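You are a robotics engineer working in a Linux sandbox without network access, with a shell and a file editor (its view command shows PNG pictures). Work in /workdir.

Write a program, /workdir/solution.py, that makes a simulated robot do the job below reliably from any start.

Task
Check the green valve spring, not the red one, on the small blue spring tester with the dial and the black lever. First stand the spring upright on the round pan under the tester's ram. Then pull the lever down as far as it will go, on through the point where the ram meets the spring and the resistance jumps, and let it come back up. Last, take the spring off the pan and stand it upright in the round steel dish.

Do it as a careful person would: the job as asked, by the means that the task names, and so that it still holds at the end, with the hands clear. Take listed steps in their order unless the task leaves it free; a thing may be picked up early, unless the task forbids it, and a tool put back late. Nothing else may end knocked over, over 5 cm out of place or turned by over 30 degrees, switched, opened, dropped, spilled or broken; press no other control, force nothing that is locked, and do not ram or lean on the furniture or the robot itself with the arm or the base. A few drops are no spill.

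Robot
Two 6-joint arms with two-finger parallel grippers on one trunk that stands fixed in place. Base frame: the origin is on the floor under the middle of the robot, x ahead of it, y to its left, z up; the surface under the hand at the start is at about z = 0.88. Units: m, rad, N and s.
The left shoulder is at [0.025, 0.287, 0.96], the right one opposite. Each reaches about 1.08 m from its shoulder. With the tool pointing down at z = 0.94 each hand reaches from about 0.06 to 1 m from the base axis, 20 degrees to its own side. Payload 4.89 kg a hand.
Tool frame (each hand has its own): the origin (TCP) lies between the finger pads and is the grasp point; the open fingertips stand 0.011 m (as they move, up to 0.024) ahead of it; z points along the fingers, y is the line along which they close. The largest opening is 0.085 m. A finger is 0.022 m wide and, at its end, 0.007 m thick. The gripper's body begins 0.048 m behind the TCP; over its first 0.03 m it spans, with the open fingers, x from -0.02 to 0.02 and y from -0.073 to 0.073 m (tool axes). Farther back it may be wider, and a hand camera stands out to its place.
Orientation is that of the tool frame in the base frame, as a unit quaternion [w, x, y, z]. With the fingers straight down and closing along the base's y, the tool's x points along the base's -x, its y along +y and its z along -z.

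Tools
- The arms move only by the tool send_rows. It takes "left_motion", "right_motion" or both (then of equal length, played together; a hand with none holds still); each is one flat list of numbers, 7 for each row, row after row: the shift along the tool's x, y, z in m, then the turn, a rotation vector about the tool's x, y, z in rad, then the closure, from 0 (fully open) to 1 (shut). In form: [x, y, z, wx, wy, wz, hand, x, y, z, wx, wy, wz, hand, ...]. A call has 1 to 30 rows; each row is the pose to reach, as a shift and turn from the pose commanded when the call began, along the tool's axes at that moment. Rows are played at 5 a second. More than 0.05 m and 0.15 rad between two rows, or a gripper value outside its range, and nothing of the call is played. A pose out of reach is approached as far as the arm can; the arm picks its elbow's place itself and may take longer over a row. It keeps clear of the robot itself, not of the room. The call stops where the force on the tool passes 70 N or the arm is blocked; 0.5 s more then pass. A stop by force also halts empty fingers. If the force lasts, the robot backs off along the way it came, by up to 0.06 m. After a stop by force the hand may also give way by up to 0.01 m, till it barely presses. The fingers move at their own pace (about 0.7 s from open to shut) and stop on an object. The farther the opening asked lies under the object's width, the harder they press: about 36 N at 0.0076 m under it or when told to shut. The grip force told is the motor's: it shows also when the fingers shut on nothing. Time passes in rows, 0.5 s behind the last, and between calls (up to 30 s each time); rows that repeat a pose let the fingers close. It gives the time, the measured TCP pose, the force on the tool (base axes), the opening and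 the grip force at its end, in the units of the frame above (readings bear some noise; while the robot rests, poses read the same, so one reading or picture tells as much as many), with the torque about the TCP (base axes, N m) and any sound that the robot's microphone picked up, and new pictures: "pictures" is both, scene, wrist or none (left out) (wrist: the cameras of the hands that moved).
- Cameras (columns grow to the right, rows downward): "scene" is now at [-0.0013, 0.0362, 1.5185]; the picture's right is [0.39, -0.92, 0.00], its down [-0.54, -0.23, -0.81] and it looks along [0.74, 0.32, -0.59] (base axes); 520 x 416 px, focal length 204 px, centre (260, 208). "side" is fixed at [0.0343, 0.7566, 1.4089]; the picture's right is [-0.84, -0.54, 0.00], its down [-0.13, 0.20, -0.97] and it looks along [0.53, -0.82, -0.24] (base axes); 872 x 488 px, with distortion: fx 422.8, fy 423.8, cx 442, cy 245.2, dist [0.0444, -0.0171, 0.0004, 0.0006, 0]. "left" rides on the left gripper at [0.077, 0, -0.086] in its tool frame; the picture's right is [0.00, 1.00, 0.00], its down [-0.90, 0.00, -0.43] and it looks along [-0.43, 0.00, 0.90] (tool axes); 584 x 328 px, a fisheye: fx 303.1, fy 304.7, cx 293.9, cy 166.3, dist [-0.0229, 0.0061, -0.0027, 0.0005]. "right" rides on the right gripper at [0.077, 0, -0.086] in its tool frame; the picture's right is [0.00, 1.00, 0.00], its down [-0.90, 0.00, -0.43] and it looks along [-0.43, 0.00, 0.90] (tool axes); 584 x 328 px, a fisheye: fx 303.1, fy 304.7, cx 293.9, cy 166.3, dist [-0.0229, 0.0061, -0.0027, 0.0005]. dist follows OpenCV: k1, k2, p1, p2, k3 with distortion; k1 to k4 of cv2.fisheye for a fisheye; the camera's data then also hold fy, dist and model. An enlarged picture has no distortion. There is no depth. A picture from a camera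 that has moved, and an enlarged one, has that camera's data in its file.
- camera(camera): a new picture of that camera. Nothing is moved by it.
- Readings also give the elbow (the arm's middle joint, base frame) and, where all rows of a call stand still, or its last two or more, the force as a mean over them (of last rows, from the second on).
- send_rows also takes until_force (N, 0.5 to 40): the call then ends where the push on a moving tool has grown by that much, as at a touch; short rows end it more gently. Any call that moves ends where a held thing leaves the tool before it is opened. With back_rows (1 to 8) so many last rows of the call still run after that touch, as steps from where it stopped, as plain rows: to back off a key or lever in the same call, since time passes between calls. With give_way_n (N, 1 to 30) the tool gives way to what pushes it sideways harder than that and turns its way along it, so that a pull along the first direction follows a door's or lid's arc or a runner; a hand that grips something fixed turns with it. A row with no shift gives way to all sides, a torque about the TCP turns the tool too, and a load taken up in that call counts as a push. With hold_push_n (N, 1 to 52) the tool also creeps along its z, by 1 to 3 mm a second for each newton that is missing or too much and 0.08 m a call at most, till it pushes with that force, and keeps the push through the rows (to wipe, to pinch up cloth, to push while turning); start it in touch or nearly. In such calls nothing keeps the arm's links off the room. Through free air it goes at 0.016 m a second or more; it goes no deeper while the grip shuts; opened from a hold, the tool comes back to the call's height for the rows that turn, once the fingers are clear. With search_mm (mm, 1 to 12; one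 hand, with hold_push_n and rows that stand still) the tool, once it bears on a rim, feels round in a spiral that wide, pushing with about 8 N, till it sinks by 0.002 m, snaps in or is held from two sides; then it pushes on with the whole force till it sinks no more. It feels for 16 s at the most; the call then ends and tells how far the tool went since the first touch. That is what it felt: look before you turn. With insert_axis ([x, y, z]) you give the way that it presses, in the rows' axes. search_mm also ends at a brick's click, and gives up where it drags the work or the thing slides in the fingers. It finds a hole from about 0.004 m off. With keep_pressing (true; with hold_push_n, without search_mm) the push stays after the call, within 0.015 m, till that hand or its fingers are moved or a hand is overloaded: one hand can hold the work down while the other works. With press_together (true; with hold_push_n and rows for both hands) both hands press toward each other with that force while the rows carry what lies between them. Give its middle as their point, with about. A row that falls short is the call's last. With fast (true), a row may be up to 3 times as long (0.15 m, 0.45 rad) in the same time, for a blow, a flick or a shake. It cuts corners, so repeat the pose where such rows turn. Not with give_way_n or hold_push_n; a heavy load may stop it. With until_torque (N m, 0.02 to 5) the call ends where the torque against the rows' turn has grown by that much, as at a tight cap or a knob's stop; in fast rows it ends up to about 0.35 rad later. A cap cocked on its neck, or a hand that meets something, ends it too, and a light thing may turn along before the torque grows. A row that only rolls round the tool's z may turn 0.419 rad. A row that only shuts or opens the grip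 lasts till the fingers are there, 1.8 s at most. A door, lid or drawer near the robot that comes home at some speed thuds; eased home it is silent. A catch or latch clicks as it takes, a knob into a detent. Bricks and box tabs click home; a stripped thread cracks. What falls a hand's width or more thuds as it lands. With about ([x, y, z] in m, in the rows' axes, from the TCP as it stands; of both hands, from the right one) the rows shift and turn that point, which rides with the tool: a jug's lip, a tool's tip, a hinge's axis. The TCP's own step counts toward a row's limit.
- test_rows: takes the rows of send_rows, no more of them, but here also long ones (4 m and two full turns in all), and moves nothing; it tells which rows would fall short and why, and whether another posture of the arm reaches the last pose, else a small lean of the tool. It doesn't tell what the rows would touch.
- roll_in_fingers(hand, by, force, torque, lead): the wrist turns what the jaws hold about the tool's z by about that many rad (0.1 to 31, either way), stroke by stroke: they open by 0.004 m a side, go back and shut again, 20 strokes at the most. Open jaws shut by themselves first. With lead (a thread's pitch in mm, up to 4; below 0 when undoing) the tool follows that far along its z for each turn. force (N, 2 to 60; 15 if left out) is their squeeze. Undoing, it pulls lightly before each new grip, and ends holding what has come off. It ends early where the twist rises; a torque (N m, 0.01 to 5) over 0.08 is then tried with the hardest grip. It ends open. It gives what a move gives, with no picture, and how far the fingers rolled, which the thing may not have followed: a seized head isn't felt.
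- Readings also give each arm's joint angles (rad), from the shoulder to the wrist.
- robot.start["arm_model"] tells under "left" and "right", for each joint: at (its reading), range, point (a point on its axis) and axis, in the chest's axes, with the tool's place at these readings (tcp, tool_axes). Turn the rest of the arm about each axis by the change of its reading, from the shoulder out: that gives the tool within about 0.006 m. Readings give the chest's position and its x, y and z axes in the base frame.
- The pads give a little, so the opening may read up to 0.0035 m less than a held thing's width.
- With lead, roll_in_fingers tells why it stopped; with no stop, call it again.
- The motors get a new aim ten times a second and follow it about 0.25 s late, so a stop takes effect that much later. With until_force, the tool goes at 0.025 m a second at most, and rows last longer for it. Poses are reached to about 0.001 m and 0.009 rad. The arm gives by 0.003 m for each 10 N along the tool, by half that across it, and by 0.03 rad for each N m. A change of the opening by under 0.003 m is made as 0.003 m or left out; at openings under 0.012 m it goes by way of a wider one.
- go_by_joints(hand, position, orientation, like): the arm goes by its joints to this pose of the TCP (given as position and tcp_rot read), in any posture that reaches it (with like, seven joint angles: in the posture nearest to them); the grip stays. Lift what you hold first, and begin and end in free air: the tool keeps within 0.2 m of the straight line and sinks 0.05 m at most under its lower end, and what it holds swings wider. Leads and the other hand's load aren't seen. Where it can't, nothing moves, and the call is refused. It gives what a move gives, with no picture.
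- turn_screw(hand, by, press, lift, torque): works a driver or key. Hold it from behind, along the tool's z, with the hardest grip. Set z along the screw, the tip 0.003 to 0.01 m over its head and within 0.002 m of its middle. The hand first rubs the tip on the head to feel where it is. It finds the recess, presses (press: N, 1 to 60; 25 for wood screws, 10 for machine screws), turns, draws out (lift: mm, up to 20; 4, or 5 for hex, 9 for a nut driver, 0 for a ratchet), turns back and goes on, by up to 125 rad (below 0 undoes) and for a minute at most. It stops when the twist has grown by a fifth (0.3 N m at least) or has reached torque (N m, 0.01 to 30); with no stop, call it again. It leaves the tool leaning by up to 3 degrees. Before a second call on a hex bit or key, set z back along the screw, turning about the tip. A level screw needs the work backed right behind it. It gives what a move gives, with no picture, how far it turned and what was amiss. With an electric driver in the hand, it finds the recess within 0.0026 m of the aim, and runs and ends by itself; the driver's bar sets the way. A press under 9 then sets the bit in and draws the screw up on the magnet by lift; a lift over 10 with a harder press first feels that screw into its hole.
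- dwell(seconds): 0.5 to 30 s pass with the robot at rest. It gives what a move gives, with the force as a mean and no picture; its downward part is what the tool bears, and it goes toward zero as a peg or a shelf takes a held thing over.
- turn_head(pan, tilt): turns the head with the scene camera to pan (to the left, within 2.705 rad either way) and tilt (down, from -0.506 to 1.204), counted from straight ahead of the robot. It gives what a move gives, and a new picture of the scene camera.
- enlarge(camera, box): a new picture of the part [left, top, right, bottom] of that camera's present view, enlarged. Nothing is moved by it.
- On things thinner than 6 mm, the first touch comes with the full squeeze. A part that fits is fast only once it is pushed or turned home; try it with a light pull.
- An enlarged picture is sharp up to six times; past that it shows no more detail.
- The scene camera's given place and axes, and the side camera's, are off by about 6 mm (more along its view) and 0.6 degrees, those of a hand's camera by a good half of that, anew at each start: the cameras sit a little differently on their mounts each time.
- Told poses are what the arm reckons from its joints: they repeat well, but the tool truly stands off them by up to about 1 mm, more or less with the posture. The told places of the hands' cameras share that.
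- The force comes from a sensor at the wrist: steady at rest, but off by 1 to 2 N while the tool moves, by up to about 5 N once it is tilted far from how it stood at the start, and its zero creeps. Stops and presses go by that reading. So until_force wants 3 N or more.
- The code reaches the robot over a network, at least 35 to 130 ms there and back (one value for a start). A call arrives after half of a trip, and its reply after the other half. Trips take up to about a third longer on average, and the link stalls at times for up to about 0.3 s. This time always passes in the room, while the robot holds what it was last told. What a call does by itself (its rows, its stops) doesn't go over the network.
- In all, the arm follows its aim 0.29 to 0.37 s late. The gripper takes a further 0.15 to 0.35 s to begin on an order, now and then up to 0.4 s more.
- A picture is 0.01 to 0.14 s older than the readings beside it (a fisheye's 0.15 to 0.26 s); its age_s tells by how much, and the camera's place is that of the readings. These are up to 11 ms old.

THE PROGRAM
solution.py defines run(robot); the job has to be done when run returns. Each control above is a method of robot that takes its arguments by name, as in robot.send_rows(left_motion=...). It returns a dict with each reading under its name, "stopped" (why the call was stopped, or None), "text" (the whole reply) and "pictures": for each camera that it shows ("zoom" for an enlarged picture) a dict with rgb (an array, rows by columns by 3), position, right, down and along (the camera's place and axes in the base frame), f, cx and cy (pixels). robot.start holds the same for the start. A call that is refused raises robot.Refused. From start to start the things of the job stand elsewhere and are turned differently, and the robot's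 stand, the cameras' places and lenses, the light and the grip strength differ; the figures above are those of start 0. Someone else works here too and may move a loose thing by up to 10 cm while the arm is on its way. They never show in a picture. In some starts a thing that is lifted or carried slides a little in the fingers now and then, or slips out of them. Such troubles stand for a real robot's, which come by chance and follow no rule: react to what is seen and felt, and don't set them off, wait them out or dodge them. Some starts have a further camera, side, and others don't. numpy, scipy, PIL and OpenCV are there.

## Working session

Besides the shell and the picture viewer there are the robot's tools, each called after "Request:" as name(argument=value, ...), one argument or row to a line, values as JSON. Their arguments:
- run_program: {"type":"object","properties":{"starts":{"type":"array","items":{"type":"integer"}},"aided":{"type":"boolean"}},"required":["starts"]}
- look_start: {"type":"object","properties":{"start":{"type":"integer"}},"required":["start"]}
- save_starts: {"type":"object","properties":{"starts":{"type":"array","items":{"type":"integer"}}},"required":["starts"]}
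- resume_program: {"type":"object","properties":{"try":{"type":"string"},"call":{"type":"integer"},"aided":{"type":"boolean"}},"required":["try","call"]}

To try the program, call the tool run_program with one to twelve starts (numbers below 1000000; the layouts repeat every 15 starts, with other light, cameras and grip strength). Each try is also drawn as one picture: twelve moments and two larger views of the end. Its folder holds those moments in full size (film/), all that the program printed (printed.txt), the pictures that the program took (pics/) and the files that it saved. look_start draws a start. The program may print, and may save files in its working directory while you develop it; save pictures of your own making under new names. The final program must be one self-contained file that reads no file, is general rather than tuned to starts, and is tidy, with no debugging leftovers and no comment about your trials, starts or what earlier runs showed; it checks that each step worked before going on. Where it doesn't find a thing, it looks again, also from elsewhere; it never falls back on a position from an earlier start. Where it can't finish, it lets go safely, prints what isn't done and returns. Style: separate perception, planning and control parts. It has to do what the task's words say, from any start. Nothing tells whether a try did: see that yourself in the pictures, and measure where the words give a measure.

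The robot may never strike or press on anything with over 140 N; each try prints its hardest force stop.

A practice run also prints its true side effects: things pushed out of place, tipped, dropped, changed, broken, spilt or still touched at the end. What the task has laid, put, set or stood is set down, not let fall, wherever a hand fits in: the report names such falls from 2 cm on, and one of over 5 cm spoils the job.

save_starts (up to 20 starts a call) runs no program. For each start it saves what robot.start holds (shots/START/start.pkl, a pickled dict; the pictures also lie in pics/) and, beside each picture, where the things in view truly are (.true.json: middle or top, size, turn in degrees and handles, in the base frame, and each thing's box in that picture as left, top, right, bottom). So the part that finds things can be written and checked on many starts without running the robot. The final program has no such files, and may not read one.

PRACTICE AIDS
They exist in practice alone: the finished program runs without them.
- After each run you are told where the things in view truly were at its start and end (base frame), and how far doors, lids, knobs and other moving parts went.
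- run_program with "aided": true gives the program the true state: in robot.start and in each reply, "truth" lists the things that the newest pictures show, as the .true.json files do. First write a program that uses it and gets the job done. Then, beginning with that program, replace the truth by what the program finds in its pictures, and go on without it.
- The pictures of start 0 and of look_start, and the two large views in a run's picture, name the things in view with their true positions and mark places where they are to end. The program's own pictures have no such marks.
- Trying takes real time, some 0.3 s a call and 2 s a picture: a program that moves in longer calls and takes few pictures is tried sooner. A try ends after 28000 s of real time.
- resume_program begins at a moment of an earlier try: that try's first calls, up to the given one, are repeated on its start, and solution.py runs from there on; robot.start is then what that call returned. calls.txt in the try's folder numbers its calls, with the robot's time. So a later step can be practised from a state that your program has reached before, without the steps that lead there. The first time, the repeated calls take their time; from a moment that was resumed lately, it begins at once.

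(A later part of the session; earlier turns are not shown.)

```bash
cd /workdir; cat src/c_things.py; cat src/c_world.py; cat dev/s9.py
```

```text
def find_lever(view, tester):
    """How far down the lever is, going by the foot of the ram that it drives, or None."""
    def fit(drop):
        return fit_outline([view], ram_outline, lambda shift: tester @ pose_of(shift - drop * Z),
                           [0.001, 0.001, 0.004], [0.003, 0.002, 0.001])

    pose, quality = max(map(fit, np.linspace(0, RAM_TRAVEL, 11)), key=lambda found: found[1])
    return (tester - pose)[2, 3] / RAM_TRAVEL * LEVER_TRAVEL if quality > 0.7 else None


# ---- The dish -------------------------------------------------------------------------

DISH_RING = turn(Z, np.arange(24) * np.pi / 12)[:, :, 0]
DISH_MOUTH = np.vstack([DISH_RING * radius + DISH_HEIGHT * Z for radius in (0.02, 0.045, 0.065)])
DISH_RIM = circle_outline(DISH_HEIGHT * Z, Z, DISH_RADIUS, 72)


def dish_likeness(view, tester, spots):
    """For each spot, how well the view shows a round of steel there with wood about it."""
    around = DISH_RING * (DISH_RADIUS + 0.014) + DISH_HEIGHT * Z / 2
    seen = view.free * (1 - view.cover([apply(tester, box.skin(0.05)) for box in (PLATE, BASE)]))
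    steel, wood = np.maximum(view.maps[..., STEEL], view.maps[..., GREEN]), view.maps[..., WOOD]
    scores = 1.0 * (unit(view.eye - spots - DISH_HEIGHT * Z)[:, 2] > 0.3)  # none at a grazing angle
    for image, mask, points in ((steel, view.free, DISH_MOUTH), (wood, seen, around)):
        pixels = view.project(spots[:, None] + points)
        shown = view.sample(mask, pixels).mean(1)
        scores *= view.sample(image * mask, pixels).mean(1) / np.maximum(shown, 0.5)
    return scores


def find_dish(view, tester, known=None):
    """The middle of the dish, or None."""
    def fit(guess, reaches):
        return fit_outline([view], lambda eye: DISH_RIM, lambda shift: pose_of(guess + [*shift, 0]),
                           [0.02, 0.02], reaches)

    spots = apply(tester, lattice(*WORK_AREA, [0]))
    spots = spots[Group(tester, [PLATE]).distance(spots) > DISH_FLOOR_RADIUS - 0.02]
    if known is not None:
        spots = spots[np.linalg.norm(spots - known, axis=1) < 0.14]
    likeness = dish_likeness(view, tester, spots)
    if likeness.max() < 0.55:
        return None
    guess = spots[likeness.argmax()]
    fits = [fit(guess, [0.014, 0.009, 0.005, 0.003])]
    fits += [fit(guess + 0.009 * aside, [0.005, 0.004, 0.003]) for aside in (0, *DISH_RING[::4])]
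    poses, qualities = map(np.array, zip(*fits))
    shown = view.sample(view.free, view.project(apply(poses, DISH_RIM[:, :3]))).mean(1)
    scores = dish_likeness(view, tester, poses[:, :3, 3]) * qualities * shown
    needed = 0.45 if known is None else 0.33
    return poses[scores.argmax(), :3, 3] if scores.max() > needed else None


def is_dish_gone(view, dish):
    """Whether bare wood shows where the dish's mouth should be."""
    pixels = view.project(dish + DISH_MOUTH)
    shown = view.sample(view.free, pixels).mean()
    wood = view.sample(view.free * view.maps[..., WOOD], pixels).mean()
    return unit(view.eye - dish - DISH_HEIGHT * Z)[2] > 0.3 and wood > max(0.4 * shown, 0.1)


# ---- The springs ----------------------------------------------------------------------

class SpringEvidence:
    """Scores poses of a spring by casting the rays of a patch of pixels at them."""

    def __init__(self, view, paint, middle, solids, cap_gain=0.5):
        half = 0.055 * view.pixels_per_metre(middle)
        pixels = view.project(middle) + lattice(*[np.linspace(-half, half, 44)] * 2)
        pixels = pixels[view.sample(view.free, pixels) > 0.5]
        self.view, self.rays = view, view.rays(pixels)
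        self.cell = (2 * half / 43 / view.focal[0]) ** 2
        self.depth = trace(solids, view.eye, self.rays) + 0.004
        maps = view.sample(view.maps, pixels)
        self.painted = maps[:, paint]
        black = maps[:, DARK] * (1 - maps[:, WOOD])
        coil = 2 * self.painted - (1 - self.painted) * (1 - black)
        cap = (1 + cap_gain) * maps[:, STEEL] * (1 - self.painted) - 1
        mirror = 0.2 * (1 - maps[:, WOOD]) - 0.1 - 2 * self.painted
        foot = 1.3 * black * (1 - self.painted) - 1
        hole = 3 * np.maximum(maps[:, DARK], self.painted) - 0.5
        self.gains = np.stack([foot, coil, cap, hole, mirror]).astype(np.float32)

    def parts(self, poses):
        """For each pose and ray, the part that it meets and whether that shows.

        0 is the foot, 1 the coil, 2 the cap, 3 its hole, and 4 either end of a lying
        spring, which may mirror the bench.
        """
        eye = rotate(np.swapaxes(poses[:, :3, :3], 1, 2), self.view.eye - poses[:, :3, 3])
        ex, ey, ez = eye.T[:, :, None].astype(np.float32)
        dx, dy, dz = np.moveaxis((self.rays @ poses[:, :3, :3]).astype(np.float32), -1, 0)
        flat = dx ** 2 + dy ** 2 + 1e-9
        closest = -(ex * dx + ey * dy) / flat
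        inside = SPRING_RADIUS ** 2 - (ex + closest * dx) ** 2 - (ey + closest * dy) ** 2
        half = np.sqrt(np.maximum(inside, 0) / flat)
        ends = -ez / (dz + 1e-9), (SPRING_LENGTH - ez) / (dz + 1e-9)
        entry = np.maximum(closest - half, np.minimum(*ends))
        shown = (entry < np.minimum(closest + half, np.maximum(*ends))) & (entry < self.depth)
        height = ez + entry * dz
        on_cap = height > SPRING_LENGTH - SPRING_DISC
        in_hole = on_cap & (np.hypot(ex + entry * dx, ey + entry * dy) < CAP_HOLE_RADIUS)
        parts = (height > SPRING_DISC).astype(int) + on_cap + in_hole
        return np.where((parts != 1) & (np.abs(poses[:, 2, 2:3]) < 0.5), 4, parts), shown

    def score(self, poses):
        parts, shown = self.parts(poses)
        return np.sum(self.gains[parts, np.arange(len(self.rays))] * shown, axis=1)

    def climb(self, place, values, steps):
        """The best pose near the given values, by ever finer grids, with its score."""
        grid = lattice(*[np.arange(-2, 3) * step if step else [0] for step in steps])
        for scale in (1, 0.5, 0.25, 0.1):
            scores = self.score(place(values + scale * grid))
            values = values + scale * grid[scores.argmax()]
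        return values, scores.max()

    def convinced(self, pose):
        """Whether enough painted coil shows there, and little paint beside it."""
        parts, shown = self.parts(pose[None])
        coil = (shown & (parts == 1))[0]
        paint = self.painted[coil].sum()
        area = paint * self.cell * np.sum((pose[:3, 3] - self.view.eye) ** 2)
        return (area > 6e-5 and paint > 0.2 * coil.sum() and paint > 0.5 * self.painted.sum()
                and self.score(pose[None])[0] > 0.1 * shown.sum())


def spring_outline(eye):
    cap = circle_outline(SPRING_LENGTH * Z, Z, SPRING_RADIUS, 40)
    foot = circle_outline(0 * Z, Z, SPRING_RADIUS, 32, colour=DARK)
    coil = Rod(SPRING_DISC * Z, (SPRING_LENGTH - SPRING_DISC) * Z, COIL_RADIUS)
    hole = circle_outline(SPRING_LENGTH * Z, Z, CAP_HOLE_RADIUS, 12)
    pieces = [cap, hole] if eye[2] > SPRING_LENGTH + 0.02 else [end_outline(cap, Z, eye)]
    pieces.append(end_outline(foot, -Z, eye))
    if np.hypot(*eye[:2]) > 2 * SPRING_RADIUS:
        pieces.append(rod_outline(coil, eye, 10))
    return np.vstack(pieces)


def resting_poses(values, tester, solids):
    """Spring poses for rows of x and y of its middle, its heading and its tilt."""
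    axes = turn(Z, values[..., 2]) @ turn(Y, values[..., 3])
    middle = values[..., :3] * [1, 1, 0] + (tester[2, 3] + 0.1) * Z
    drop = np.minimum(trace(solids, middle, -Z), 0.1)
    rise = np.where(np.abs(axes[..., 2, 2]) > 0.5, SPRING_LENGTH / 2, SPRING_RADIUS)
    middle = middle + (rise - drop)[..., None] * Z
    return pose_of(middle - axes[..., 2] * SPRING_LENGTH / 2, axes)


def paint_blobs(view, paint):
    """The middle pixels of the larger patches of a paint, largest first."""
    mask = (view.maps[..., paint] * view.free > 0.4).astype(np.uint8)
    count, labels = cv2.connectedComponents(cv2.dilate(mask, np.ones((9, 9))))
    areas = ndimage.sum_labels(mask, labels, np.arange(1, count))
    return [np.array(ndimage.center_of_mass(mask, labels, index + 1))[::-1]
            for index in np.argsort(-areas)[:5] if areas[index] > 8]


def spring_candidates(view, paint, tester, solids):
    """For the first patch of the paint that is a spring: each stance's pose, score and fit."""
    def place(values):
        return resting_poses(values, tester, solids)

    stances = [[(0, 0)], [(0, np.pi)]]
    stances += [[(heading + change, np.pi / 2) for change in (-0.26, 0, 0.26)]
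                for heading in np.arange(4) * np.pi / 4]
    offsets = lattice(*[np.linspace(-0.018, 0.018, 5)] * 2)
    for blob in paint_blobs(view, paint):
        middles = [view.at_height(blob, tester[2, 3] + support + 0.022)
                   for support in (0, PAN_SEAT.end[2])]
        local = apply(inverse(tester), middles)
        if not in_work_area(local[0]) and BASE.distance(local[1]) > 0.06:
            continue
        middles = middles if BASE.distance(local[1]) < 0.06 else middles[:1]
        evidence = SpringEvidence(view, paint, middles[-1], solids)
        fits = []
        for middle, stance in product(middles, stances):
            starts = np.array([(*spot, *way) for spot in middle[:2] + offsets for way in stance])
            start = starts[evidence.score(place(starts)).argmax()]
            fits.append(evidence.climb(place, start, [0.005, 0.005, 0.15 * (len(stance) > 1), 0]))
        best, top_score = max(fits, key=lambda fit: fit[1])
        if evidence.convinced(place(best)):
            return [(*fit_spring(view, place, each, solids), share * score / top_score)
                    for values, score in fits if score > 0.6 * top_score
                    for each, share in either_end(view, place, values)]
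    return []


def rim_shine(view, spring):
    """How bright the picture is where the steel rim of the cap would be."""
    rings = np.vstack([circle_outline(height * Z, Z, SPRING_RADIUS, 40)
                       for height in SPRING_LENGTH + np.linspace(-0.006, 0.002, 7)])
    facing = dot(rings[:, 6:9], unit(apply(inverse(spring), [view.eye]) - rings[:, :3]))
    pixels = view.project(apply(spring, rings[facing >= np.percentile(facing, 72), :3]))
    shine = view.sample(view.rgb[..., 2] * (1 - view.maps[..., WOOD]) * view.free, pixels)
    return np.percentile(shine, 92) + 10


def either_end(view, place, values):
    """A lying spring's values both ways round, each with how well its rims agree."""
    if not is_lying(place(values)):
        return [(values, 1.0)]
    both = values, values + [0, 0, np.pi, 0]
    shines = np.array([rim_shine(view, place(each)) for each in both])
    return [(each, share) for each, share in zip(both, shines / shines.max()) if share > 0.6]


def fit_spring(view, place, values, solids):
    """A spring's pose refined on the part of its outline that shows, and how well that fits."""
    guess = place(values)
    outline = spring_outline(apply(inverse(guess), [view.eye])[0])
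    outline = outline[is_unscreened(view, apply(guess, outline[:, :3]), solids)]
    return fit_outline([view], lambda eye: outline, lambda change: place(values + [*change, 0]),
                       [0.002, 0.002, 0.05], [0.003, 0.002, 0.0012])


def find_spring(view, paint, tester, solids, expected=None):
    """The pose of the spring of that paint in any stance, or None, and how well it fits."""
    def likelihood(candidate):
        pose, quality, score = candidate
        as_expected = expected is not None and is_same_stance(pose, expected, 0.012)
        usual = np.interp(pose[2, 2], [-1, 0, 1], [0.7, 1, 1.25])
        return score * np.sqrt(quality + 0.1) * usual * (1 + 0.5 * as_expected)

    candidates = spring_candidates(view, paint, tester, solids)
    return max(candidates, key=likelihood, default=(None, 0))[:2]


def find_spring_by_outline(view, expected):
    """A spring's pose close to the expected one, for views that show no paint, or None."""
    pose, quality = fit_outline([view], spring_outline, lambda by: shifted(expected, [*by, 0]),
                                [0.003, 0.003], [0.005, 0.003, 0.002, 0.0012])
    return pose if quality > 0.64 else None


def is_unscreened(view, points, solids):
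    sights = points - view.eye
    return trace(solids, view.eye, unit(sights)) > np.linalg.norm(sights, axis=1) - 0.008


def is_in_sight(view, spring, solids):
    """Whether most of a spring would show in the view."""
    points = apply(spring, SPRING.skin(0.02))
    in_frame = view.sample(view.free, view.project(points))
    return np.mean(is_unscreened(view, points, solids) * in_frame) > 0.55


def between_fingers(held):
    """A spring's pose in the tool frame, squared up as the flat pads make it."""
    axis = unit(held[:3, 2] * (Y if is_held_by_ends(held) else X + Z))
    side = X if is_held_by_ends(held) else Y
    axes = np.column_stack([np.cross(side, axis), side, axis])
    return pose_of(spring_middle(held) * (X + Z) - axis * SPRING_LENGTH / 2, axes)


def find_held_spring(view, expected):
    """The green spring's pose in the tool frame, near the expected one, or None."""
    tool, centre = view.tool, pose_of(spring_middle(expected))

    def place(values):
        slide = pose_of(values[..., :3], turn(Y, values[..., 3]))
        return tool @ centre @ slide @ inverse(centre) @ expected

    fingers = [Group(tool, finger_boxes(view.opening))]
    evidence = SpringEvidence(view, GREEN, (tool @ centre)[:3, 3], fingers, cap_gain=0.1)
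    slides = np.linspace(-0.021, 0.021, 15)
    starts = lattice(slides, [0], slides, [*np.linspace(-0.9, 0.9, 13), np.pi])
    scores = evidence.score(place(starts))
    guesses = [np.zeros(4)]
    for _ in range(3):
        start = starts[scores.argmax()]
        guesses.append(evidence.climb(place, start, [0.002, 0.002, 0.002, 0.06])[0])
        scores[np.abs(starts - start) @ [1, 0, 1, 0.03] < 0.012] = -np.inf
    fits = [fit_outline([view], spring_outline, lambda change: place(guess + change),
                        [0.003, 0.003, 0.003, 0.08], [0.003, 0.002, 0.001, 0.0007])
            for guess in guesses]
    fits = [(pose, quality) for pose, quality in fits
            if quality > 0.4 and evidence.convinced(pose) and is_between_pads(inverse(tool) @ pose)]
    if not fits:
        return None
    pose, _ = max(fits, key=lambda fit: fit[1] * evidence.score(fit[0][None])[0]
                  * (1 + 0.2 * is_same_stance(fit[0], tool @ expected, 0.004)))
    return between_fingers(inverse(tool) @ pose)


# ---- Everything else on the bench -----------------------------------------------------

class Clutter:
    """The room that other things may take up: all that hides the bench top's wood.

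    Each sighting is a view with the point clouds of the known things in it, which count
    as see-through. What lies behind the work area is taken to be solid.
    """
    CELL = 0.01

    def __init__(self, tester, sightings):
        self.tester = tester
        ticks = [np.arange(-0.5, 0.16, self.CELL), np.arange(-0.7, 0.7, self.CELL),
                 np.arange(0, 0.36, self.CELL)]
        self.corner = np.array([tick[0] for tick in ticks])
        cells = apply(tester, lattice(*ticks)).reshape(*map(len, ticks), 3)
        clear = np.zeros(cells.shape[:3], bool)
        for view, known in sightings:
            see_through = cv2.dilate(view.cover(known), np.ones((7, 7))) > 0
            bare = (view.maps[..., WOOD] > 0.5) | see_through
            bare = cv2.morphologyEx(bare.astype(np.float32), cv2.MORPH_OPEN, np.ones((5, 5)))
            clear |= view.sample(bare * view.free, view.project(cells)) > 0.5
        self.wood = ndimage.binary_opening(clear[..., 0], np.ones((3, 3)), border_value=1)
        clear[..., 0] = self.wood
        on_bench = np.cumsum(self.wood[:, np.abs(ticks[1]) < 0.3].mean(1) > 0.5) > 2
        self.front = ticks[0][on_bench.argmax()] - 2.5 * self.CELL
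        taken = (np.cumsum(clear, axis=2) == 0) & on_bench[:, None, None]
        breadth = ndimage.maximum_filter(ndimage.distance_transform_edt(taken[..., 0]), 5)
        taken &= ticks[2] < 4 * self.CELL * breadth[..., None]  # nothing tall stands on a sliver
        taken[..., 1:] |= taken[..., :-1].copy()
        footprints = cv2.morphologyEx(np.uint8(taken[..., 0]), cv2.MORPH_CLOSE, np.ones((5, 5)))
        machines = cv2.morphologyEx(footprints, cv2.MORPH_OPEN, np.ones((13, 13))) > 0
        taken[machines] = True
        taken[:-3, :, 4:20] |= machines[3:, :, None]  # knobs and handles stand out at the front
        self.gaps = (ndimage.distance_transform_edt(~taken) - 0.5) * self.CELL

    def _indices(self, points):
        local = (points - self.tester[:3, 3]) @ self.tester[:3, :3]
        return local, np.moveaxis((local - self.corner) / self.CELL, -1, 0)

    def distance(self, points):
        local, indices = self._indices(points)
        inside = np.clip(indices.T, 0, np.array(self.gaps.shape) - 1).T
        gaps = np.hypot(ndimage.map_coordinates(self.gaps, inside, order=1),
                        np.linalg.norm(indices - inside, axis=0) * self.CELL)
        return np.minimum(gaps, TESTER_BACK - local[..., 0])

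    def inland(self, points):
        """How far each point is behind the bench's front edge."""
        return self._indices(points)[0][..., 0] - self.front

    def elbow_room(self, points):
        """How far the bare bench top reaches round each point."""
        room = ndimage.distance_transform_edt(self.wood) * self.CELL
        return ndimage.map_coordinates(room, self._indices(points)[1][:2], order=1)


@dataclass
class World:
    """What is known of the bench. A thing that has not been found is None."""
    tester: np.ndarray
    clutter: Clutter = None
    dish: np.ndarray = None
    dish_sure: bool = False
    green: np.ndarray = None
    reds: tuple = ()  # every place where a red spring was seen
    lever: float = 0.0

    def supports(self):
        """The things that a spring can stand on or be hidden by."""
        dish = [] if self.dish is None else [Group(pose_of(self.dish), DISH)]
        return [Group(self.tester, TESTER_BODY + (PAN_SEAT,))] + dish

    def obstacles(self):
        """All but the lever and the green spring, which the hand has to close in on."""
        bench = Box((-2, -2, 0), (2, 2, self.tester[2, 3]))
        return self.supports() + [Group(red, [SPRING]) for red in self.reds] + [bench, self.clutter]

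    def clouds(self):
        """Convex clouds of points that cover the known things."""
        placed = [(self.tester, TESTER_BODY), (self.tester @ lever_swing(self.lever), TESTER_LEVER),
                  *((spring, [SPRING]) for spring in (self.green, *self.reds)),
                  (None if self.dish is None else pose_of(self.dish), DISH)]
        return [apply(pose, solid.skin(0.02))
                for pose, solids in placed if pose is not None for solid in solids]

    def update(self, view, holding=False):
        """Take in what a view shows of the loose things; tells whether the green one shows."""
        dish = find_dish(view, self.tester, self.dish)
        if dish is not None:
            self.dish, self.dish_sure = dish, True
        elif self.dish_sure:
            self.dish_sure = not is_dish_gone(view, self.dish)
        red, quality = find_spring(view, RED, self.tester, self.supports())
        if red is not None:
            others = [old for old in self.reds
                      if np.linalg.norm(spring_middle(old) - spring_middle(red)) > 0.035]
            if quality > 0.6 or len(others) == len(self.reds):
                self.reds = (*others, red)
        if holding:
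            return False
        green, _ = find_spring(view, GREEN, self.tester, self.supports(), self.green)
        self.green = self.green if green is None else green
        return green is not None


from util import *
ims=[]
for a in sys.argv[1:]:
    r,ns=a.split(':'); V=views(r)
    for n in ns.split(','):
        v=V[int(n)]; w=World(v.d['tester'],dish=v.d['dish']); p,q=find_spring(v,GREEN,w.tester,w.supports())
        if p is None: ims.append(label(v.rgb[...,::-1],'none')); continue
        c=v.project(spring_middle(p)); h=.05*v.pixels_per_metre(p[:3,3]); k=150/h
        M=np.array([[k,0,150-k*c[0]],[0,k,150-k*c[1]]]); im=cv2.warpAffine(v.rgb[...,::-1],M,(300,300),flags=cv2.INTER_CUBIC)
        o=spring_outline(apply(inverse(p),[v.eye])[0])
        for u in v.project(apply(p,o[:,:3])): cv2.circle(im,tuple(((M@[*u,1])*16).astype(int)),20,(255,255,0),-1,cv2.LINE_AA,4)
        ims.append(label(im,'%s:%s %.2f'%(r[-2:],n,q)))
        print(r,n,spring_middle(p),'head %.0f'%(np.arctan2(p[1,2],p[0,2])/DEG),round(p[2,2]),'q %.2f'%q)
sheet(ims,5)
```

```bash
cd /workdir/dev; cat util.py; cat show.py; python show.py 3 023_start137:95,110,158,187,205,215 023_start132:226,238,250; ls v
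```

```text
import json,pickle,glob,time,sys,os
import sol
from sol import *
np.set_printoptions(precision=4,suppress=True,linewidth=170)
def pic(path):
    d=json.load(open(path[:-4]+'.json')); d['rgb']=cv2.imread(path)[...,::-1].copy(); return d
def hand_parts(p,opening=0.085):
    v=View(p,'x'); tool=v.told@inverse(HAND_CAMERA)
    return [apply(tool,b.skin(0.02)) for b in finger_boxes(opening)]
def truth(s):
    th={}
    for f in glob.glob(f'/workdir/shots/{s%15}/pics/*.true.json'):
        for t in json.load(open(f))['things']: th[t['name']]=t
    t=th['spring tester pan']; T=pose_of([*t['top'][:2],.88],turn(Z,(t['yaw']+90)*DEG))
    return T,np.array([*th['valve spring']['centre'][:2],.88]),np.array([*th['parts dish']['top'][:2],.88])
def draw(view,pose,outline,im=None,col=(0,255,0)):
    im=view.rgb[...,::-1].copy() if im is None else im
    o=outline(apply(inverse(pose),[view.eye])[0])
    for u in view.project(apply(pose,o[:,:3])):
        if np.all(np.abs(u)<5000): cv2.circle(im,tuple((u*16).astype(int)),20,col,-1,cv2.LINE_AA,4)
    return im
def sheet(ims,cols,out='/workdir/v/a.png',size=None):
    if size: ims=[cv2.resize(i,None,fx=size/max(i.shape[:2]),fy=size/max(i.shape[:2]),interpolation=cv2.INTER_AREA) for i in ims]
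    h=max(i.shape[0] for i in ims); w=max(i.shape[1] for i in ims); M=np.zeros((-(-len(ims)//cols)*h,cols*w,3),np.uint8)
    for k,i in enumerate(ims): M[k//cols*h:k//cols*h+i.shape[0],k%cols*w:k%cols*w+i.shape[1]]=i
    cv2.imwrite(out,M)
def mapsim(v):
    m=v.maps; cols=np.array([[255,80,0],[0,255,0],[0,0,255],[0,130,160],[255,255,255],[110,0,110],[0,0,0]],float)
    return np.clip(m@cols,0,255).astype(np.uint8)
def start(s): return pickle.load(open(f'/workdir/shots/{s}/start.pkl','rb'))
def arms(d):
    chest=pose_of(d['chest position'],np.array(d['chest axes']).T); return {n:Arm(d['arm_model'][n],chest) for n in('left','right')}
def scene_world(s):
    d=start(s); T,g,di=truth(s); v=View(d['pictures']['scene'],'scene'); mounts={'scene':np.zeros(6)}
    fit_outline([v],tester_outline,lambda x:T,[1.],[.025,.015,.008,.005],mounts)
    w=World(T); w.update(v); w.dish=di; w.green=pose_of(g); w.clutter=Clutter(T,[(v,w.clouds())]); return d,w,v
def views(run):
    out={}
    for d in pickle.load(open(sorted(glob.glob(f'/workdir/runs/{run}*/views.pkl'),key=len)[0],'rb')):
        R=d['told'][:3,:3]; p=dict(rgb=cv2.imdecode(d['rgb'],1),right=R[:,0],down=R[:,1],along=R[:,2],position=d['told'][:3,3],f=d['focal'][0],fy=d['focal'][1],cx=d['centre'][0]+.5,cy=d['centre'][1]+.5)
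        if d['fisheye'] is not None: p.update(dist=d['fisheye'],model='fisheye')
        v=View(p,d['camera'],d['mount'],*(() if d['camera']=='scene' else (d['tool'],d['opening']))); v.arms=[Balls(*a) for a in d.get('arms',[])]; v.d=d; out[d['n']]=v
    return out
def label(im,t): im=np.ascontiguousarray(im); cv2.putText(im,str(t),(5,30),0,1,(0,255,255),2); return im
def greens(v): return [np.array(t['centre']) for t in v.d['truth'] if t['name']=='valve spring']
def run_world(run,upto=None):
    V=views(run); ns=sorted(V); k=next(i for i in range(3,len(ns)) if V[ns[i]].camera!='scene' and np.any(V[ns[i]].d['mount'])); v1=V[ns[k]]
    T=v1.d['tester']; mounts={v1.camera:v1.d['mount'],'scene':np.zeros(6)}
    S=[V[ns[1]]]+[V[n] for n in ns[2:k] if V[n].d['wide']]
    fit_outline([V[ns[0]]],tester_outline,lambda x:T,[1.],[.015,.008,.005,.003],ms:={'scene':np.zeros(6)}); mounts.update(ms); w=World(T)
    for v in sorted(S,key=lambda v:v.camera!='scene'): v.remount(mounts[v.camera]); w.update(v)
    w.clutter=Clutter(T,[(v,w.clouds()) for v in S]); return w,V
from util import *
ims=[]
for a in sys.argv[2:]:
    r,ns=a.split(':'); V=views(r)
    for n in ns.split(','):
        ims.append(label(V[int(n)].rgb[...,::-1],r[-2:]+':'+n))
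c=int(sys.argv[1]); sheet(ims,c,size=min(584,1500//c))ls: cannot access 'v': No such file or directory
```

View /workdir/v/a.png

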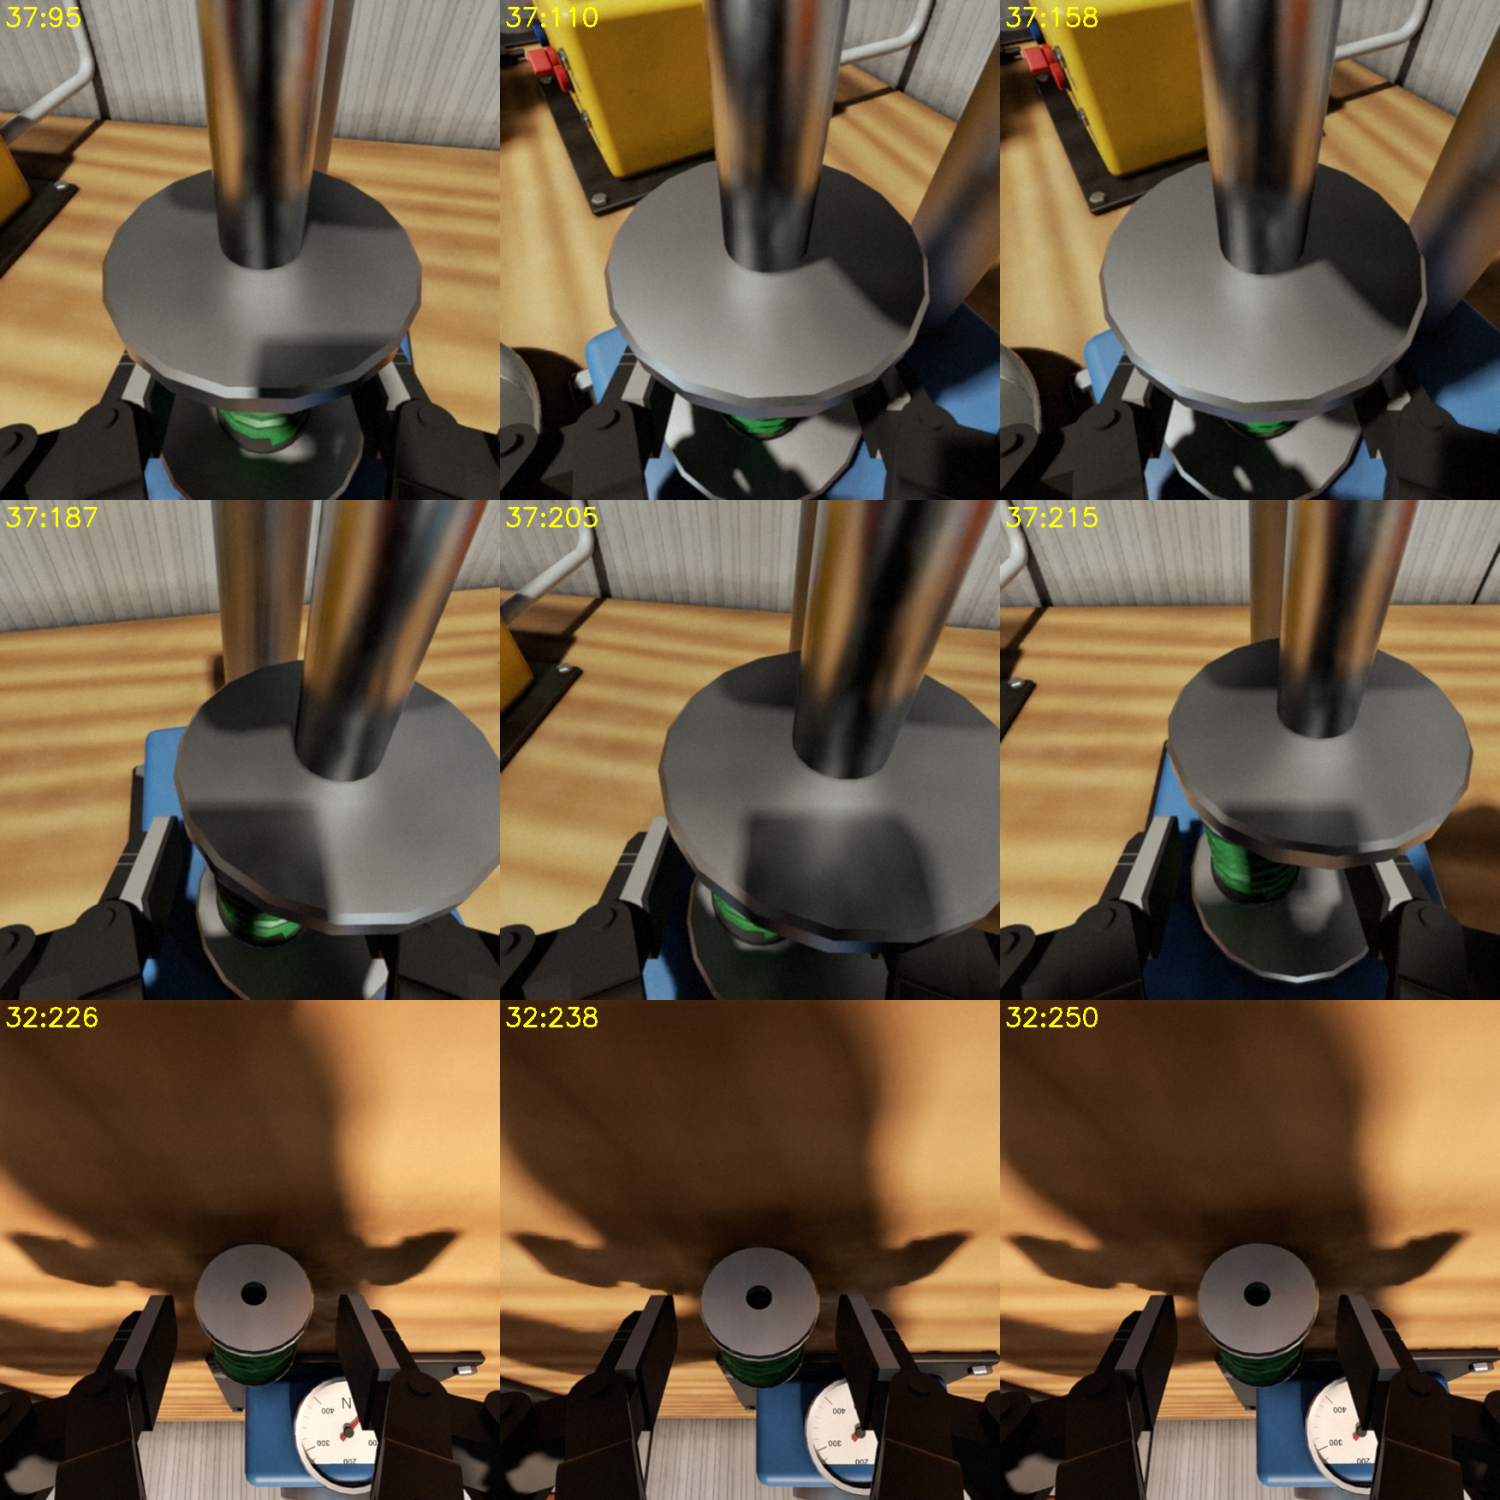

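```bash
cd /workdir/dev; cat p5.py; cat ../src/b_shapes.py | sed -n 55,121p; cat sub.py
```

```text
from util import *
from multiprocessing import Pool
W=pickle.load(open('/workdir/dev/worlds.pkl','rb'))
def one(s):
    w0,A=W[s]; w=replace(w0); out=[s]
    n=min(A,key=lambda n:np.linalg.norm(A[n].points[0]-w.tester[:3,3])); o=A[[m for m in A if m!=n][0]]; ob=Balls(o.balls(PARKED),o.ball_radii); q=np.array([.3,.1,1.8,.2,-1.8,0])
    t=Planner(w,A[n],q,ob).next_transfer(pan_goals(w)); out.append(t and (t.direct,round(t.worth*1e3)))
    w.green=pan_goals(w)[0]; l=Planner(w,A[n],q,ob).way_to_lever(); out.append(l and (l.poses[-1][:3,2].round(2),round(l.worth*1e3)))
    t=Planner(w,A[n],q,ob).next_transfer(dish_goals(w)); out.append(t and (t.direct,round(t.pick.worth*1e3),round((t.worth-t.pick.worth)*1e3),round(np.arcsin(-t.pick.poses[-1][2,2])/DEG)))
    return out
for r in Pool(2).map(one,range(15),1): print(*r)


def lever_swing(angle):
    """How the lever and whatever holds it move, in the tester's frame, when pulled down."""
    return pose_of(PIVOT) @ pose_of(axes=turn(-Y, angle)) @ pose_of(-PIVOT)


def finger_boxes(opening):
    """Pads, knuckles and links of both fingers in the tool frame."""
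    half = opening / 2
    tip = 0.024 - 0.013 * (opening / FULL_OPENING) ** 2
    spans = [(0.011, half, half + 0.008, tip - 0.04, tip),
             (0.008, half + 0.004, half + 0.013, tip - 0.045, tip - 0.008),
             (0.0145, 0.8 * half, half + 0.014, tip - 0.056, tip - 0.038),
             (0.0195, 0.007, 0.7 * half + 0.016, -0.08, tip - 0.056),
             (0.012, half, half + 0.0315, tip - 0.07, tip - 0.045),
             (0.0135, 0.03, max(0.069, half + 0.031), -0.094, -0.052)]
    return [Box((-x, min(side * a, side * b), back), (x, max(side * a, side * b), front))
            for side in (-1, 1) for x, a, b, back, front in spans]


HAND_BODY = (Box((-0.02, -0.043, -0.095), (0.02, 0.043, -0.048)),
             Box((-0.028, -0.038, -0.095), (0.028, 0.038, -0.078)),
             Rod(-0.094 * Z, -0.19 * Z, 0.039),
             Box((-0.054, -0.032, -0.12), (-0.03, 0.032, -0.08)),
             Rod(np.array([0.0766, 0, -0.0852]), np.array([0.088, 0, -0.109]), 0.016),
             Rod(np.array([0.037, 0, -0.12]), np.array([0.075, 0, -0.1]), 0.007))
HAND_BALLS = Balls(np.array([[0, 0, -0.15], [-0.01, 0, -0.1], [0.082, 0, -0.097], [0, 0, -0.005],
                             [0, 0.04, -0.055], [0, -0.04, -0.055]]),
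                   np.array([0.045, 0.052, 0.024, 0.05, 0.038, 0.038]))


@lru_cache
def hand_points(opening):
    """Points spread over the outside of the hand."""
    fingers = finger_boxes(opening)
    points = np.vstack([box.skin(0.013) for box in fingers]
                       + [part.skin(0.018) for part in HAND_BODY])
    return points[nearest(fingers + list(HAND_BODY), points) > -0.001]


def spring_middle(pose):
    return apply(pose, [SPRING_LENGTH / 2 * Z])[..., 0, :]


def is_held_by_ends(held):
    return abs(held[1, 2]) > 0.7


def is_between_pads(held):
    axis = apply(held, np.linspace(SPRING.start, SPRING.end, 20))
    return Box((-0.011, -0.02, -0.018), (0.011, 0.02, 0.022)).distance(axis).min() < 0.006


def is_upright(pose):
    return pose[2, 2] > 0.9


def is_lying(pose):
    return abs(pose[2, 2]) < 0.5


def is_same_stance(pose, other, distance):
    return (np.linalg.norm(spring_middle(pose) - spring_middle(other)) < distance
            and pose[:3, 2] @ other[:3, 2] > 0.98)


def sub(p,*pairs):
    p='/workdir/'+p; s=open(p).read()
    for a,b in pairs:
        assert a in s,(p,a); s=s.replace(a,b)
    open(p,'w').write(s)
def between(p,a,b):
    s=open('/workdir/'+p).read(); i=s.index(a); return s[i:s.index(b,i)]
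```

```bash
cd /workdir; for s in 130 131 133 134 135 136 139 140 141; do echo "== $s"; grep -v "aim\|travel" runs/023_start$s/log.txt | cut -c1-140 | tail -n +11 | grep -v "scene\|STOP" | sed 's/array//; s/true \[\]//' | awk '{printf "%s\n", $0}' | grep "see#.* G (\|transfer\|Setback\|outline\|clasp\|False\|NOT" | sed 's/ R .*//' | cut -c1-100; done | head -220
```

```text
== 130
[ 22  23.9] transfer 1.2s ('at [ 0.556 -0.049  0.908] z [ 0.59  0.71 -0.39] y [ 0.77 -0.64  0.  ] op
[ 25  43.8]  see#25 right G (([ 0.562, -0.044,  0.899]), 1)
[ 27  47.2] by outline False
[ 31  50.2] transfer 1.5s ('at [ 0.508 -0.002  0.908] z [ 0.46  0.8  -0.39] y [ 0.87 -0.5   0.  ] op
[ 33  56.7]  see#33 right G (([0.51 , 0.005, 0.899]), 1)
[ 35  60.4]  see#35 right G (([0.511, 0.004, 0.899]), 1)
[ 38  66.8]  see#38 right G (([0.511, 0.005, 0.899]), 1)
[ 39  69.8] clasp True 0.0356 27.8 F [ 0.6 -0.8 -1.4]
[ 54  97.4]  see#54 right G (([ 0.753, -0.052,  0.984]), 1)
[ 60 118.6] clasp True 0.0256 27.4 F [-2.6 -3.6 -1.5]
[ 95 182.9]  see#95 right G (([ 0.752, -0.052,  0.984]), 1)
[ 95 182.9] transfer 1.7s ('at [ 0.745 -0.055  1.   ] z [ 0.88  0.32 -0.34] y [ 0.34 -0.94  0.  ] op
[ 98 191.9]  see#98 right G (([ 0.753, -0.053,  0.984]), 1)
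[100 198.2]  see#100 right G (([ 0.754, -0.052,  0.984]), 1)
[103 205.6]  see#103 right G (([ 0.755, -0.051,  0.984]), 1)
[104 211.6] clasp True 0.0352 28.1 F [ 1.1 -1.8 -0.2]
[121 244.9]  see#121 right G (([0.634, 0.154, 0.913]), 1)
== 131
[ 22  23.5] transfer 1.2s ('at [0.626 0.05  0.909] z [ 0.59  0.71 -0.39] y [ 0.77 -0.64  0.  ] open 
[ 25  50.3]  see#25 right G (([0.63 , 0.055, 0.9  ]), 1)
[ 27  54.7]  see#27 right G (([0.63 , 0.056, 0.9  ]), 1)
[ 30  61.3]  see#30 right G (([0.63 , 0.056, 0.9  ]), 1)
[ 31  64.8] clasp True 0.0345 35.7 F [-7.  -0.4  2.8]
[ 46  92.2]  see#46 right G (([ 0.756, -0.053,  0.985]), 1)
[ 52 113.1] clasp True 0.0253 35.6 F [-6.2 -1.9  2. ]
[ 85 176.4]  see#85 right G (([ 0.754, -0.054,  0.985]), 1)
[ 85 176.4] transfer 1.8s ('at [ 0.747 -0.056  1.002] z [ 0.88  0.32 -0.34] y [ 0.34 -0.94  0.  ] op
[ 88 186.0]  see#88 right G (([ 0.756, -0.054,  0.985]), 1)
[ 90 192.4]  see#90 right G (([ 0.757, -0.053,  0.985]), 1)
[ 93 199.9]  see#93 right G (([ 0.755, -0.053,  0.985]), 1)
[ 94 206.3] clasp True 0.0347 35.7 F [-6.5 -1.2  2.2]
[111 240.9]  see#111 right G (([0.589, 0.183, 0.914]), 1)
== 133
[ 22  25.0] transfer 1.2s ('at [ 0.528 -0.262  0.909] z [ 0.8   0.46 -0.39] y [ 0.5  -0.87  0.  ] op
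[ 25  40.7]  see#25 right G (([ 0.534, -0.256,  0.9  ]), 1)
[ 27  45.7]  see#27 right G (([ 0.535, -0.255,  0.9  ]), 1)
[ 30  52.9]  see#30 right G (([ 0.535, -0.255,  0.9  ]), 1)
[ 31  56.1] clasp True 0.0348 36.9 F [-2.5  0.8 -2.1]
[ 46  83.9]  see#46 right G (([ 0.756, -0.049,  0.985]), 1)
[ 52 104.4] clasp True 0.0252 36.7 F [-6.2 -2.9 -0.9]
[ 87 168.4]  see#87 right G (([ 0.756, -0.049,  0.985]), 1)
[ 87 168.4] transfer 5.9s ('at [ 0.749 -0.05   0.994] z [ 0.91  0.16 -0.39] y [ 0.17 -0.98  0.  ] op
[ 90 181.9]  see#90 right G (([ 0.756, -0.049,  0.985]), 1)
[ 92 188.6]  see#92 right G (([ 0.756, -0.049,  0.985]), 1)
[ 95 195.6]  see#95 right G (([ 0.756, -0.05 ,  0.985]), 1)
[ 96 200.3] clasp True 0.034 36.9 F [-2.7  0.9 -2.7]
[113 230.6]  see#113 right G (([ 0.555, -0.05 ,  0.9  ]), 1)
[113 230.6] transfer 2.3s ('at [ 0.55  -0.052  0.914] z [ 0.77  0.28 -0.57] y [ 0.34 -0.94  0.  ] op
[115 236.5]  see#115 right G (([ 0.555, -0.05 ,  0.9  ]), 1)
[117 240.7]  see#117 right G (([ 0.556, -0.049,  0.9  ]), 1)
[120 245.7]  see#120 right G (([ 0.555, -0.049,  0.9  ]), 1)
[121 249.9] clasp True 0.034 36.3 F [-2.6  0.9 -2. ]
[138 283.2]  see#138 right G (([0.565, 0.18 , 0.914]), 1)
== 134
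[ 22  24.0] transfer 1.1s ('at [ 0.689 -0.185  0.908] z [ 0.8   0.46 -0.39] y [ 0.5  -0.87  0.  ] op
[ 25  37.9]  see#25 right G (([ 0.697, -0.181,  0.899]), 1)
[ 27  42.7]  see#27 right G (([ 0.697, -0.181,  0.899]), 1)
[ 30  49.0]  see#30 right G (([ 0.698, -0.18 ,  0.899]), 1)
[ 31  53.7] clasp True 0.0352 23.7 F [-0.8  3.1 -0.3]
[ 46  79.1]  see#46 right G (([ 0.755, -0.053,  0.984]), 1)
[ 52  98.9] clasp True 0.0253 23.4 F [-6.4 -3.1 -0.3]
[ 87 160.6]  see#87 right G (([ 0.754, -0.053,  0.984]), 1)
[ 87 160.6] transfer 1.6s ('at [ 0.747 -0.055  1.   ] z [ 0.88  0.32 -0.34] y [ 0.34 -0.94  0.  ] op
[ 90 169.6]  see#90 right G (([ 0.754, -0.053,  0.984]), 1)
[ 92 175.9]  see#92 right G (([ 0.755, -0.053,  0.984]), 1)
[ 95 183.6]  see#95 right G (([ 0.755, -0.052,  0.984]), 1)
[ 96 187.8] clasp True 0.0355 24.1 F [-0.5  3.3 -0.7]
[113 219.4]  see#113 right G (([0.525, 0.153, 0.913]), 1)
== 135
[ 22  25.4] transfer 1.2s ('at [ 0.572 -0.046  0.908] z [ 0.8  -0.46 -0.39] y [-0.5  -0.87  0.  ] op
[ 25  54.1]  see#25 left G (([ 0.579, -0.05 ,  0.899]), 1)
[ 27  58.2]  see#27 left G (([ 0.579, -0.05 ,  0.899]), 1)
[ 30  63.3]  see#30 left G (([ 0.579, -0.05 ,  0.899]), 1)
[ 31  66.1] clasp True 0.0357 22.0 F [0.5 0.  4.5]
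[ 46  94.3]  see#46 left G (([0.703, 0.1  , 0.984]), 1)
[ 53 117.9] clasp True 0.0251 22.0 F [-6.8  0.6  3.1]
[ 88 181.3]  see#88 left G (([0.703, 0.099, 0.984]), 1)
[ 88 181.3] transfer 2.0s ('at [0.696 0.1   1.   ] z [ 0.93 -0.16 -0.34] y [-0.17 -0.98  0.  ] open 
[ 91 191.7]  see#91 left G (([0.702, 0.099, 0.984]), 1)
[ 93 198.1]  see#93 left G (([0.703, 0.1  , 0.984]), 1)
[ 96 206.5]  see#96 left G (([0.704, 0.099, 0.984]), 1)
[ 97 212.9] clasp True 0.0357 22.1 F [0.9 0.4 3.8]
[114 243.1]  see#114 left G (([0.571, 0.17 , 0.913]), 1)
== 136
[ 22  23.0] transfer 1.0s ('at [ 0.616 -0.143  0.909] z [ 0.92  0.   -0.39] y [ 0. -1.  0.] open 56 
[ 25  41.3]  see#25 right G (([ 0.624, -0.143,  0.899]), 1)
[ 27  45.1]  see#27 right G (([ 0.624, -0.144,  0.899]), 1)
[ 30  51.0]  see#30 right G (([ 0.624, -0.144,  0.899]), 1)
[ 31  54.8] clasp True 0.0357 26.8 F [ 3.8  6.  -1.3]
[ 46  81.2]  see#46 right G (([ 0.754, -0.052,  0.984]), 1)
[ 53 105.2] clasp True 0.0251 26.9 F [-3.  -2.1 -4.5]
[ 88 169.3]  see#88 right G (([ 0.757, -0.05 ,  0.984]), 1)
[ 88 169.3] transfer 5.6s ('at [ 0.749 -0.051  0.994] z [ 0.91  0.16 -0.39] y [ 0.17 -0.98  0.  ] op
[ 91 182.2]  see#91 right G (([ 0.755, -0.051,  0.984]), 1)
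[ 93 188.4]  see#93 right G (([ 0.755, -0.051,  0.984]), 1)
[ 97 200.2] clasp True 0.0357 26.8 F [3.4 5.4 0.2]
[114 231.5]  see#114 right G (([ 0.555, -0.069,  0.899]), 1)
[114 231.5] transfer 2.4s ('at [ 0.551 -0.07   0.914] z [ 0.81  0.14 -0.57] y [ 0.17 -0.98  0.  ] op
[116 238.1]  see#116 right G (([ 0.555, -0.069,  0.899]), 1)
[118 243.4]  see#118 right G (([ 0.555, -0.069,  0.899]), 1)
[121 249.6]  see#121 right G (([ 0.555, -0.069,  0.899]), 1)
[122 253.3] clasp True 0.0357 27.2 F [ 2.5  5.3 -2. ]
[139 287.9]  see#139 right G (([0.59 , 0.123, 0.913]), 1)
== 139
[ 22  24.2] transfer 1.5s ('at [ 0.529 -0.213  0.91 ] z [ 0.71  0.59 -0.39] y [ 0.64 -0.77  0.  ] op
[ 25  46.0]  see#25 right G (([ 0.532, -0.211,  0.901]), 1)
[ 27  50.6]  see#27 right G (([ 0.533, -0.211,  0.901]), 1)
[ 30  57.1]  see#30 right G (([ 0.533, -0.21 ,  0.901]), 1)
[ 31  60.3] clasp True 0.0349 23.8 F [ 0.6 -1.6 -0.2]
[ 46  88.6]  see#46 right G (([ 0.754, -0.099,  0.986]), 1)
[ 53 115.1] clasp True 0.0252 23.7 F [-8.9 -7.7 -1.1]
[ 88 177.6]  see#88 right G (([ 0.754, -0.097,  0.986]), 1)
[ 88 177.6] transfer 2.1s ('at [ 0.747 -0.098  1.003] z [ 0.93  0.16 -0.34] y [ 0.17 -0.98  0.  ] op
[ 91 187.3]  see#91 right G (([ 0.755, -0.097,  0.986]), 1)
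[ 93 195.1]  see#93 right G (([ 0.755, -0.097,  0.986]), 1)
[ 97 205.9] clasp True 0.0344 23.5 F [-1.2 -1.4  0.2]
[114 239.8]  see#114 right G (([ 0.597, -0.088,  0.915]), 1)
== 140
[ 22  26.7] transfer 1.6s ('at [ 0.495 -0.089  0.908] z [ 0.71 -0.59 -0.39] y [-0.64 -0.77  0.  ] op
[ 25  52.1]  see#25 left G (([ 0.501, -0.095,  0.899]), 1)
[ 27  57.1]  see#27 left G (([ 0.501, -0.095,  0.899]), 1)
[ 30  65.2]  see#30 left G (([ 0.501, -0.095,  0.899]), 1)
[ 31  70.4] clasp True 0.0353 33.8 F [ 4.2 -0.7 -2.9]
[ 46 100.2]  see#46 left G (([0.703, 0.101, 0.984]), 1)
[ 53 124.7] clasp True 0.0252 34.2 F [-0.7  1.7 -1.6]
[ 88 190.0]  see#88 left G (([0.703, 0.101, 0.984]), 1)
[ 88 190.0] transfer 1.9s ('at [0.695 0.102 1.001] z [ 0.93 -0.16 -0.34] y [-0.17 -0.98  0.  ] open 
[ 91 200.1]  see#91 left G (([0.704, 0.1  , 0.984]), 1)
[ 93 207.7]  see#93 left G (([0.705, 0.1  , 0.984]), 1)
[ 96 215.8]  see#96 left G (([0.705, 0.1  , 0.984]), 1)
[ 97 221.8] clasp True 0.0353 33.4 F [ 5.2 -0.8 -0.3]
[114 253.4]  see#114 left G (([0.615, 0.28 , 0.913]), 1)
== 141
[ 22  24.8] transfer 1.2s ('at [ 0.379 -0.624  0.909] z [ 0.3  -0.84 -0.45] y [-0.94 -0.34  0.  ] op
[ 25  48.1]  see#25 right G (([ 0.382, -0.634,  0.899]), 1)
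[ 27  50.2]  see#27 right G (([ 0.383, -0.634,  0.899]), 1)
[ 30  55.5] by outline True
[ 31  59.0] clasp True 0.0357 29.6 F [-1.6  1.7  2.7]
[ 35  63.9] HELD NOT SEEN
[ 46  85.7]  see#46 right G (([ 0.57 , -0.57 ,  0.984]), 1)
[ 53 109.0] clasp True 0.0255 30.0 F [-4.9 -0.7  0.2]
[ 90 181.2]  see#90 right G (([ 0.568, -0.569,  0.984]), 1)
[ 90 181.2] transfer 2.2s ('at [ 0.562 -0.565  1.001] z [ 0.72 -0.6  -0.34] y [-0.64 -0.77  0.  ] op
[ 93 191.0]  see#93 right G (([ 0.569, -0.57 ,  0.984]), 1)
[ 95 197.8]  see#95 right G (([ 0.57 , -0.57 ,  0.984]), 1)
[ 99 209.3] clasp True 0.0352 30.1 F [-1.3  0.8  1.8]
[116 242.1]  see#116 right G (([ 0.523, -0.323,  0.913]), 1)
```

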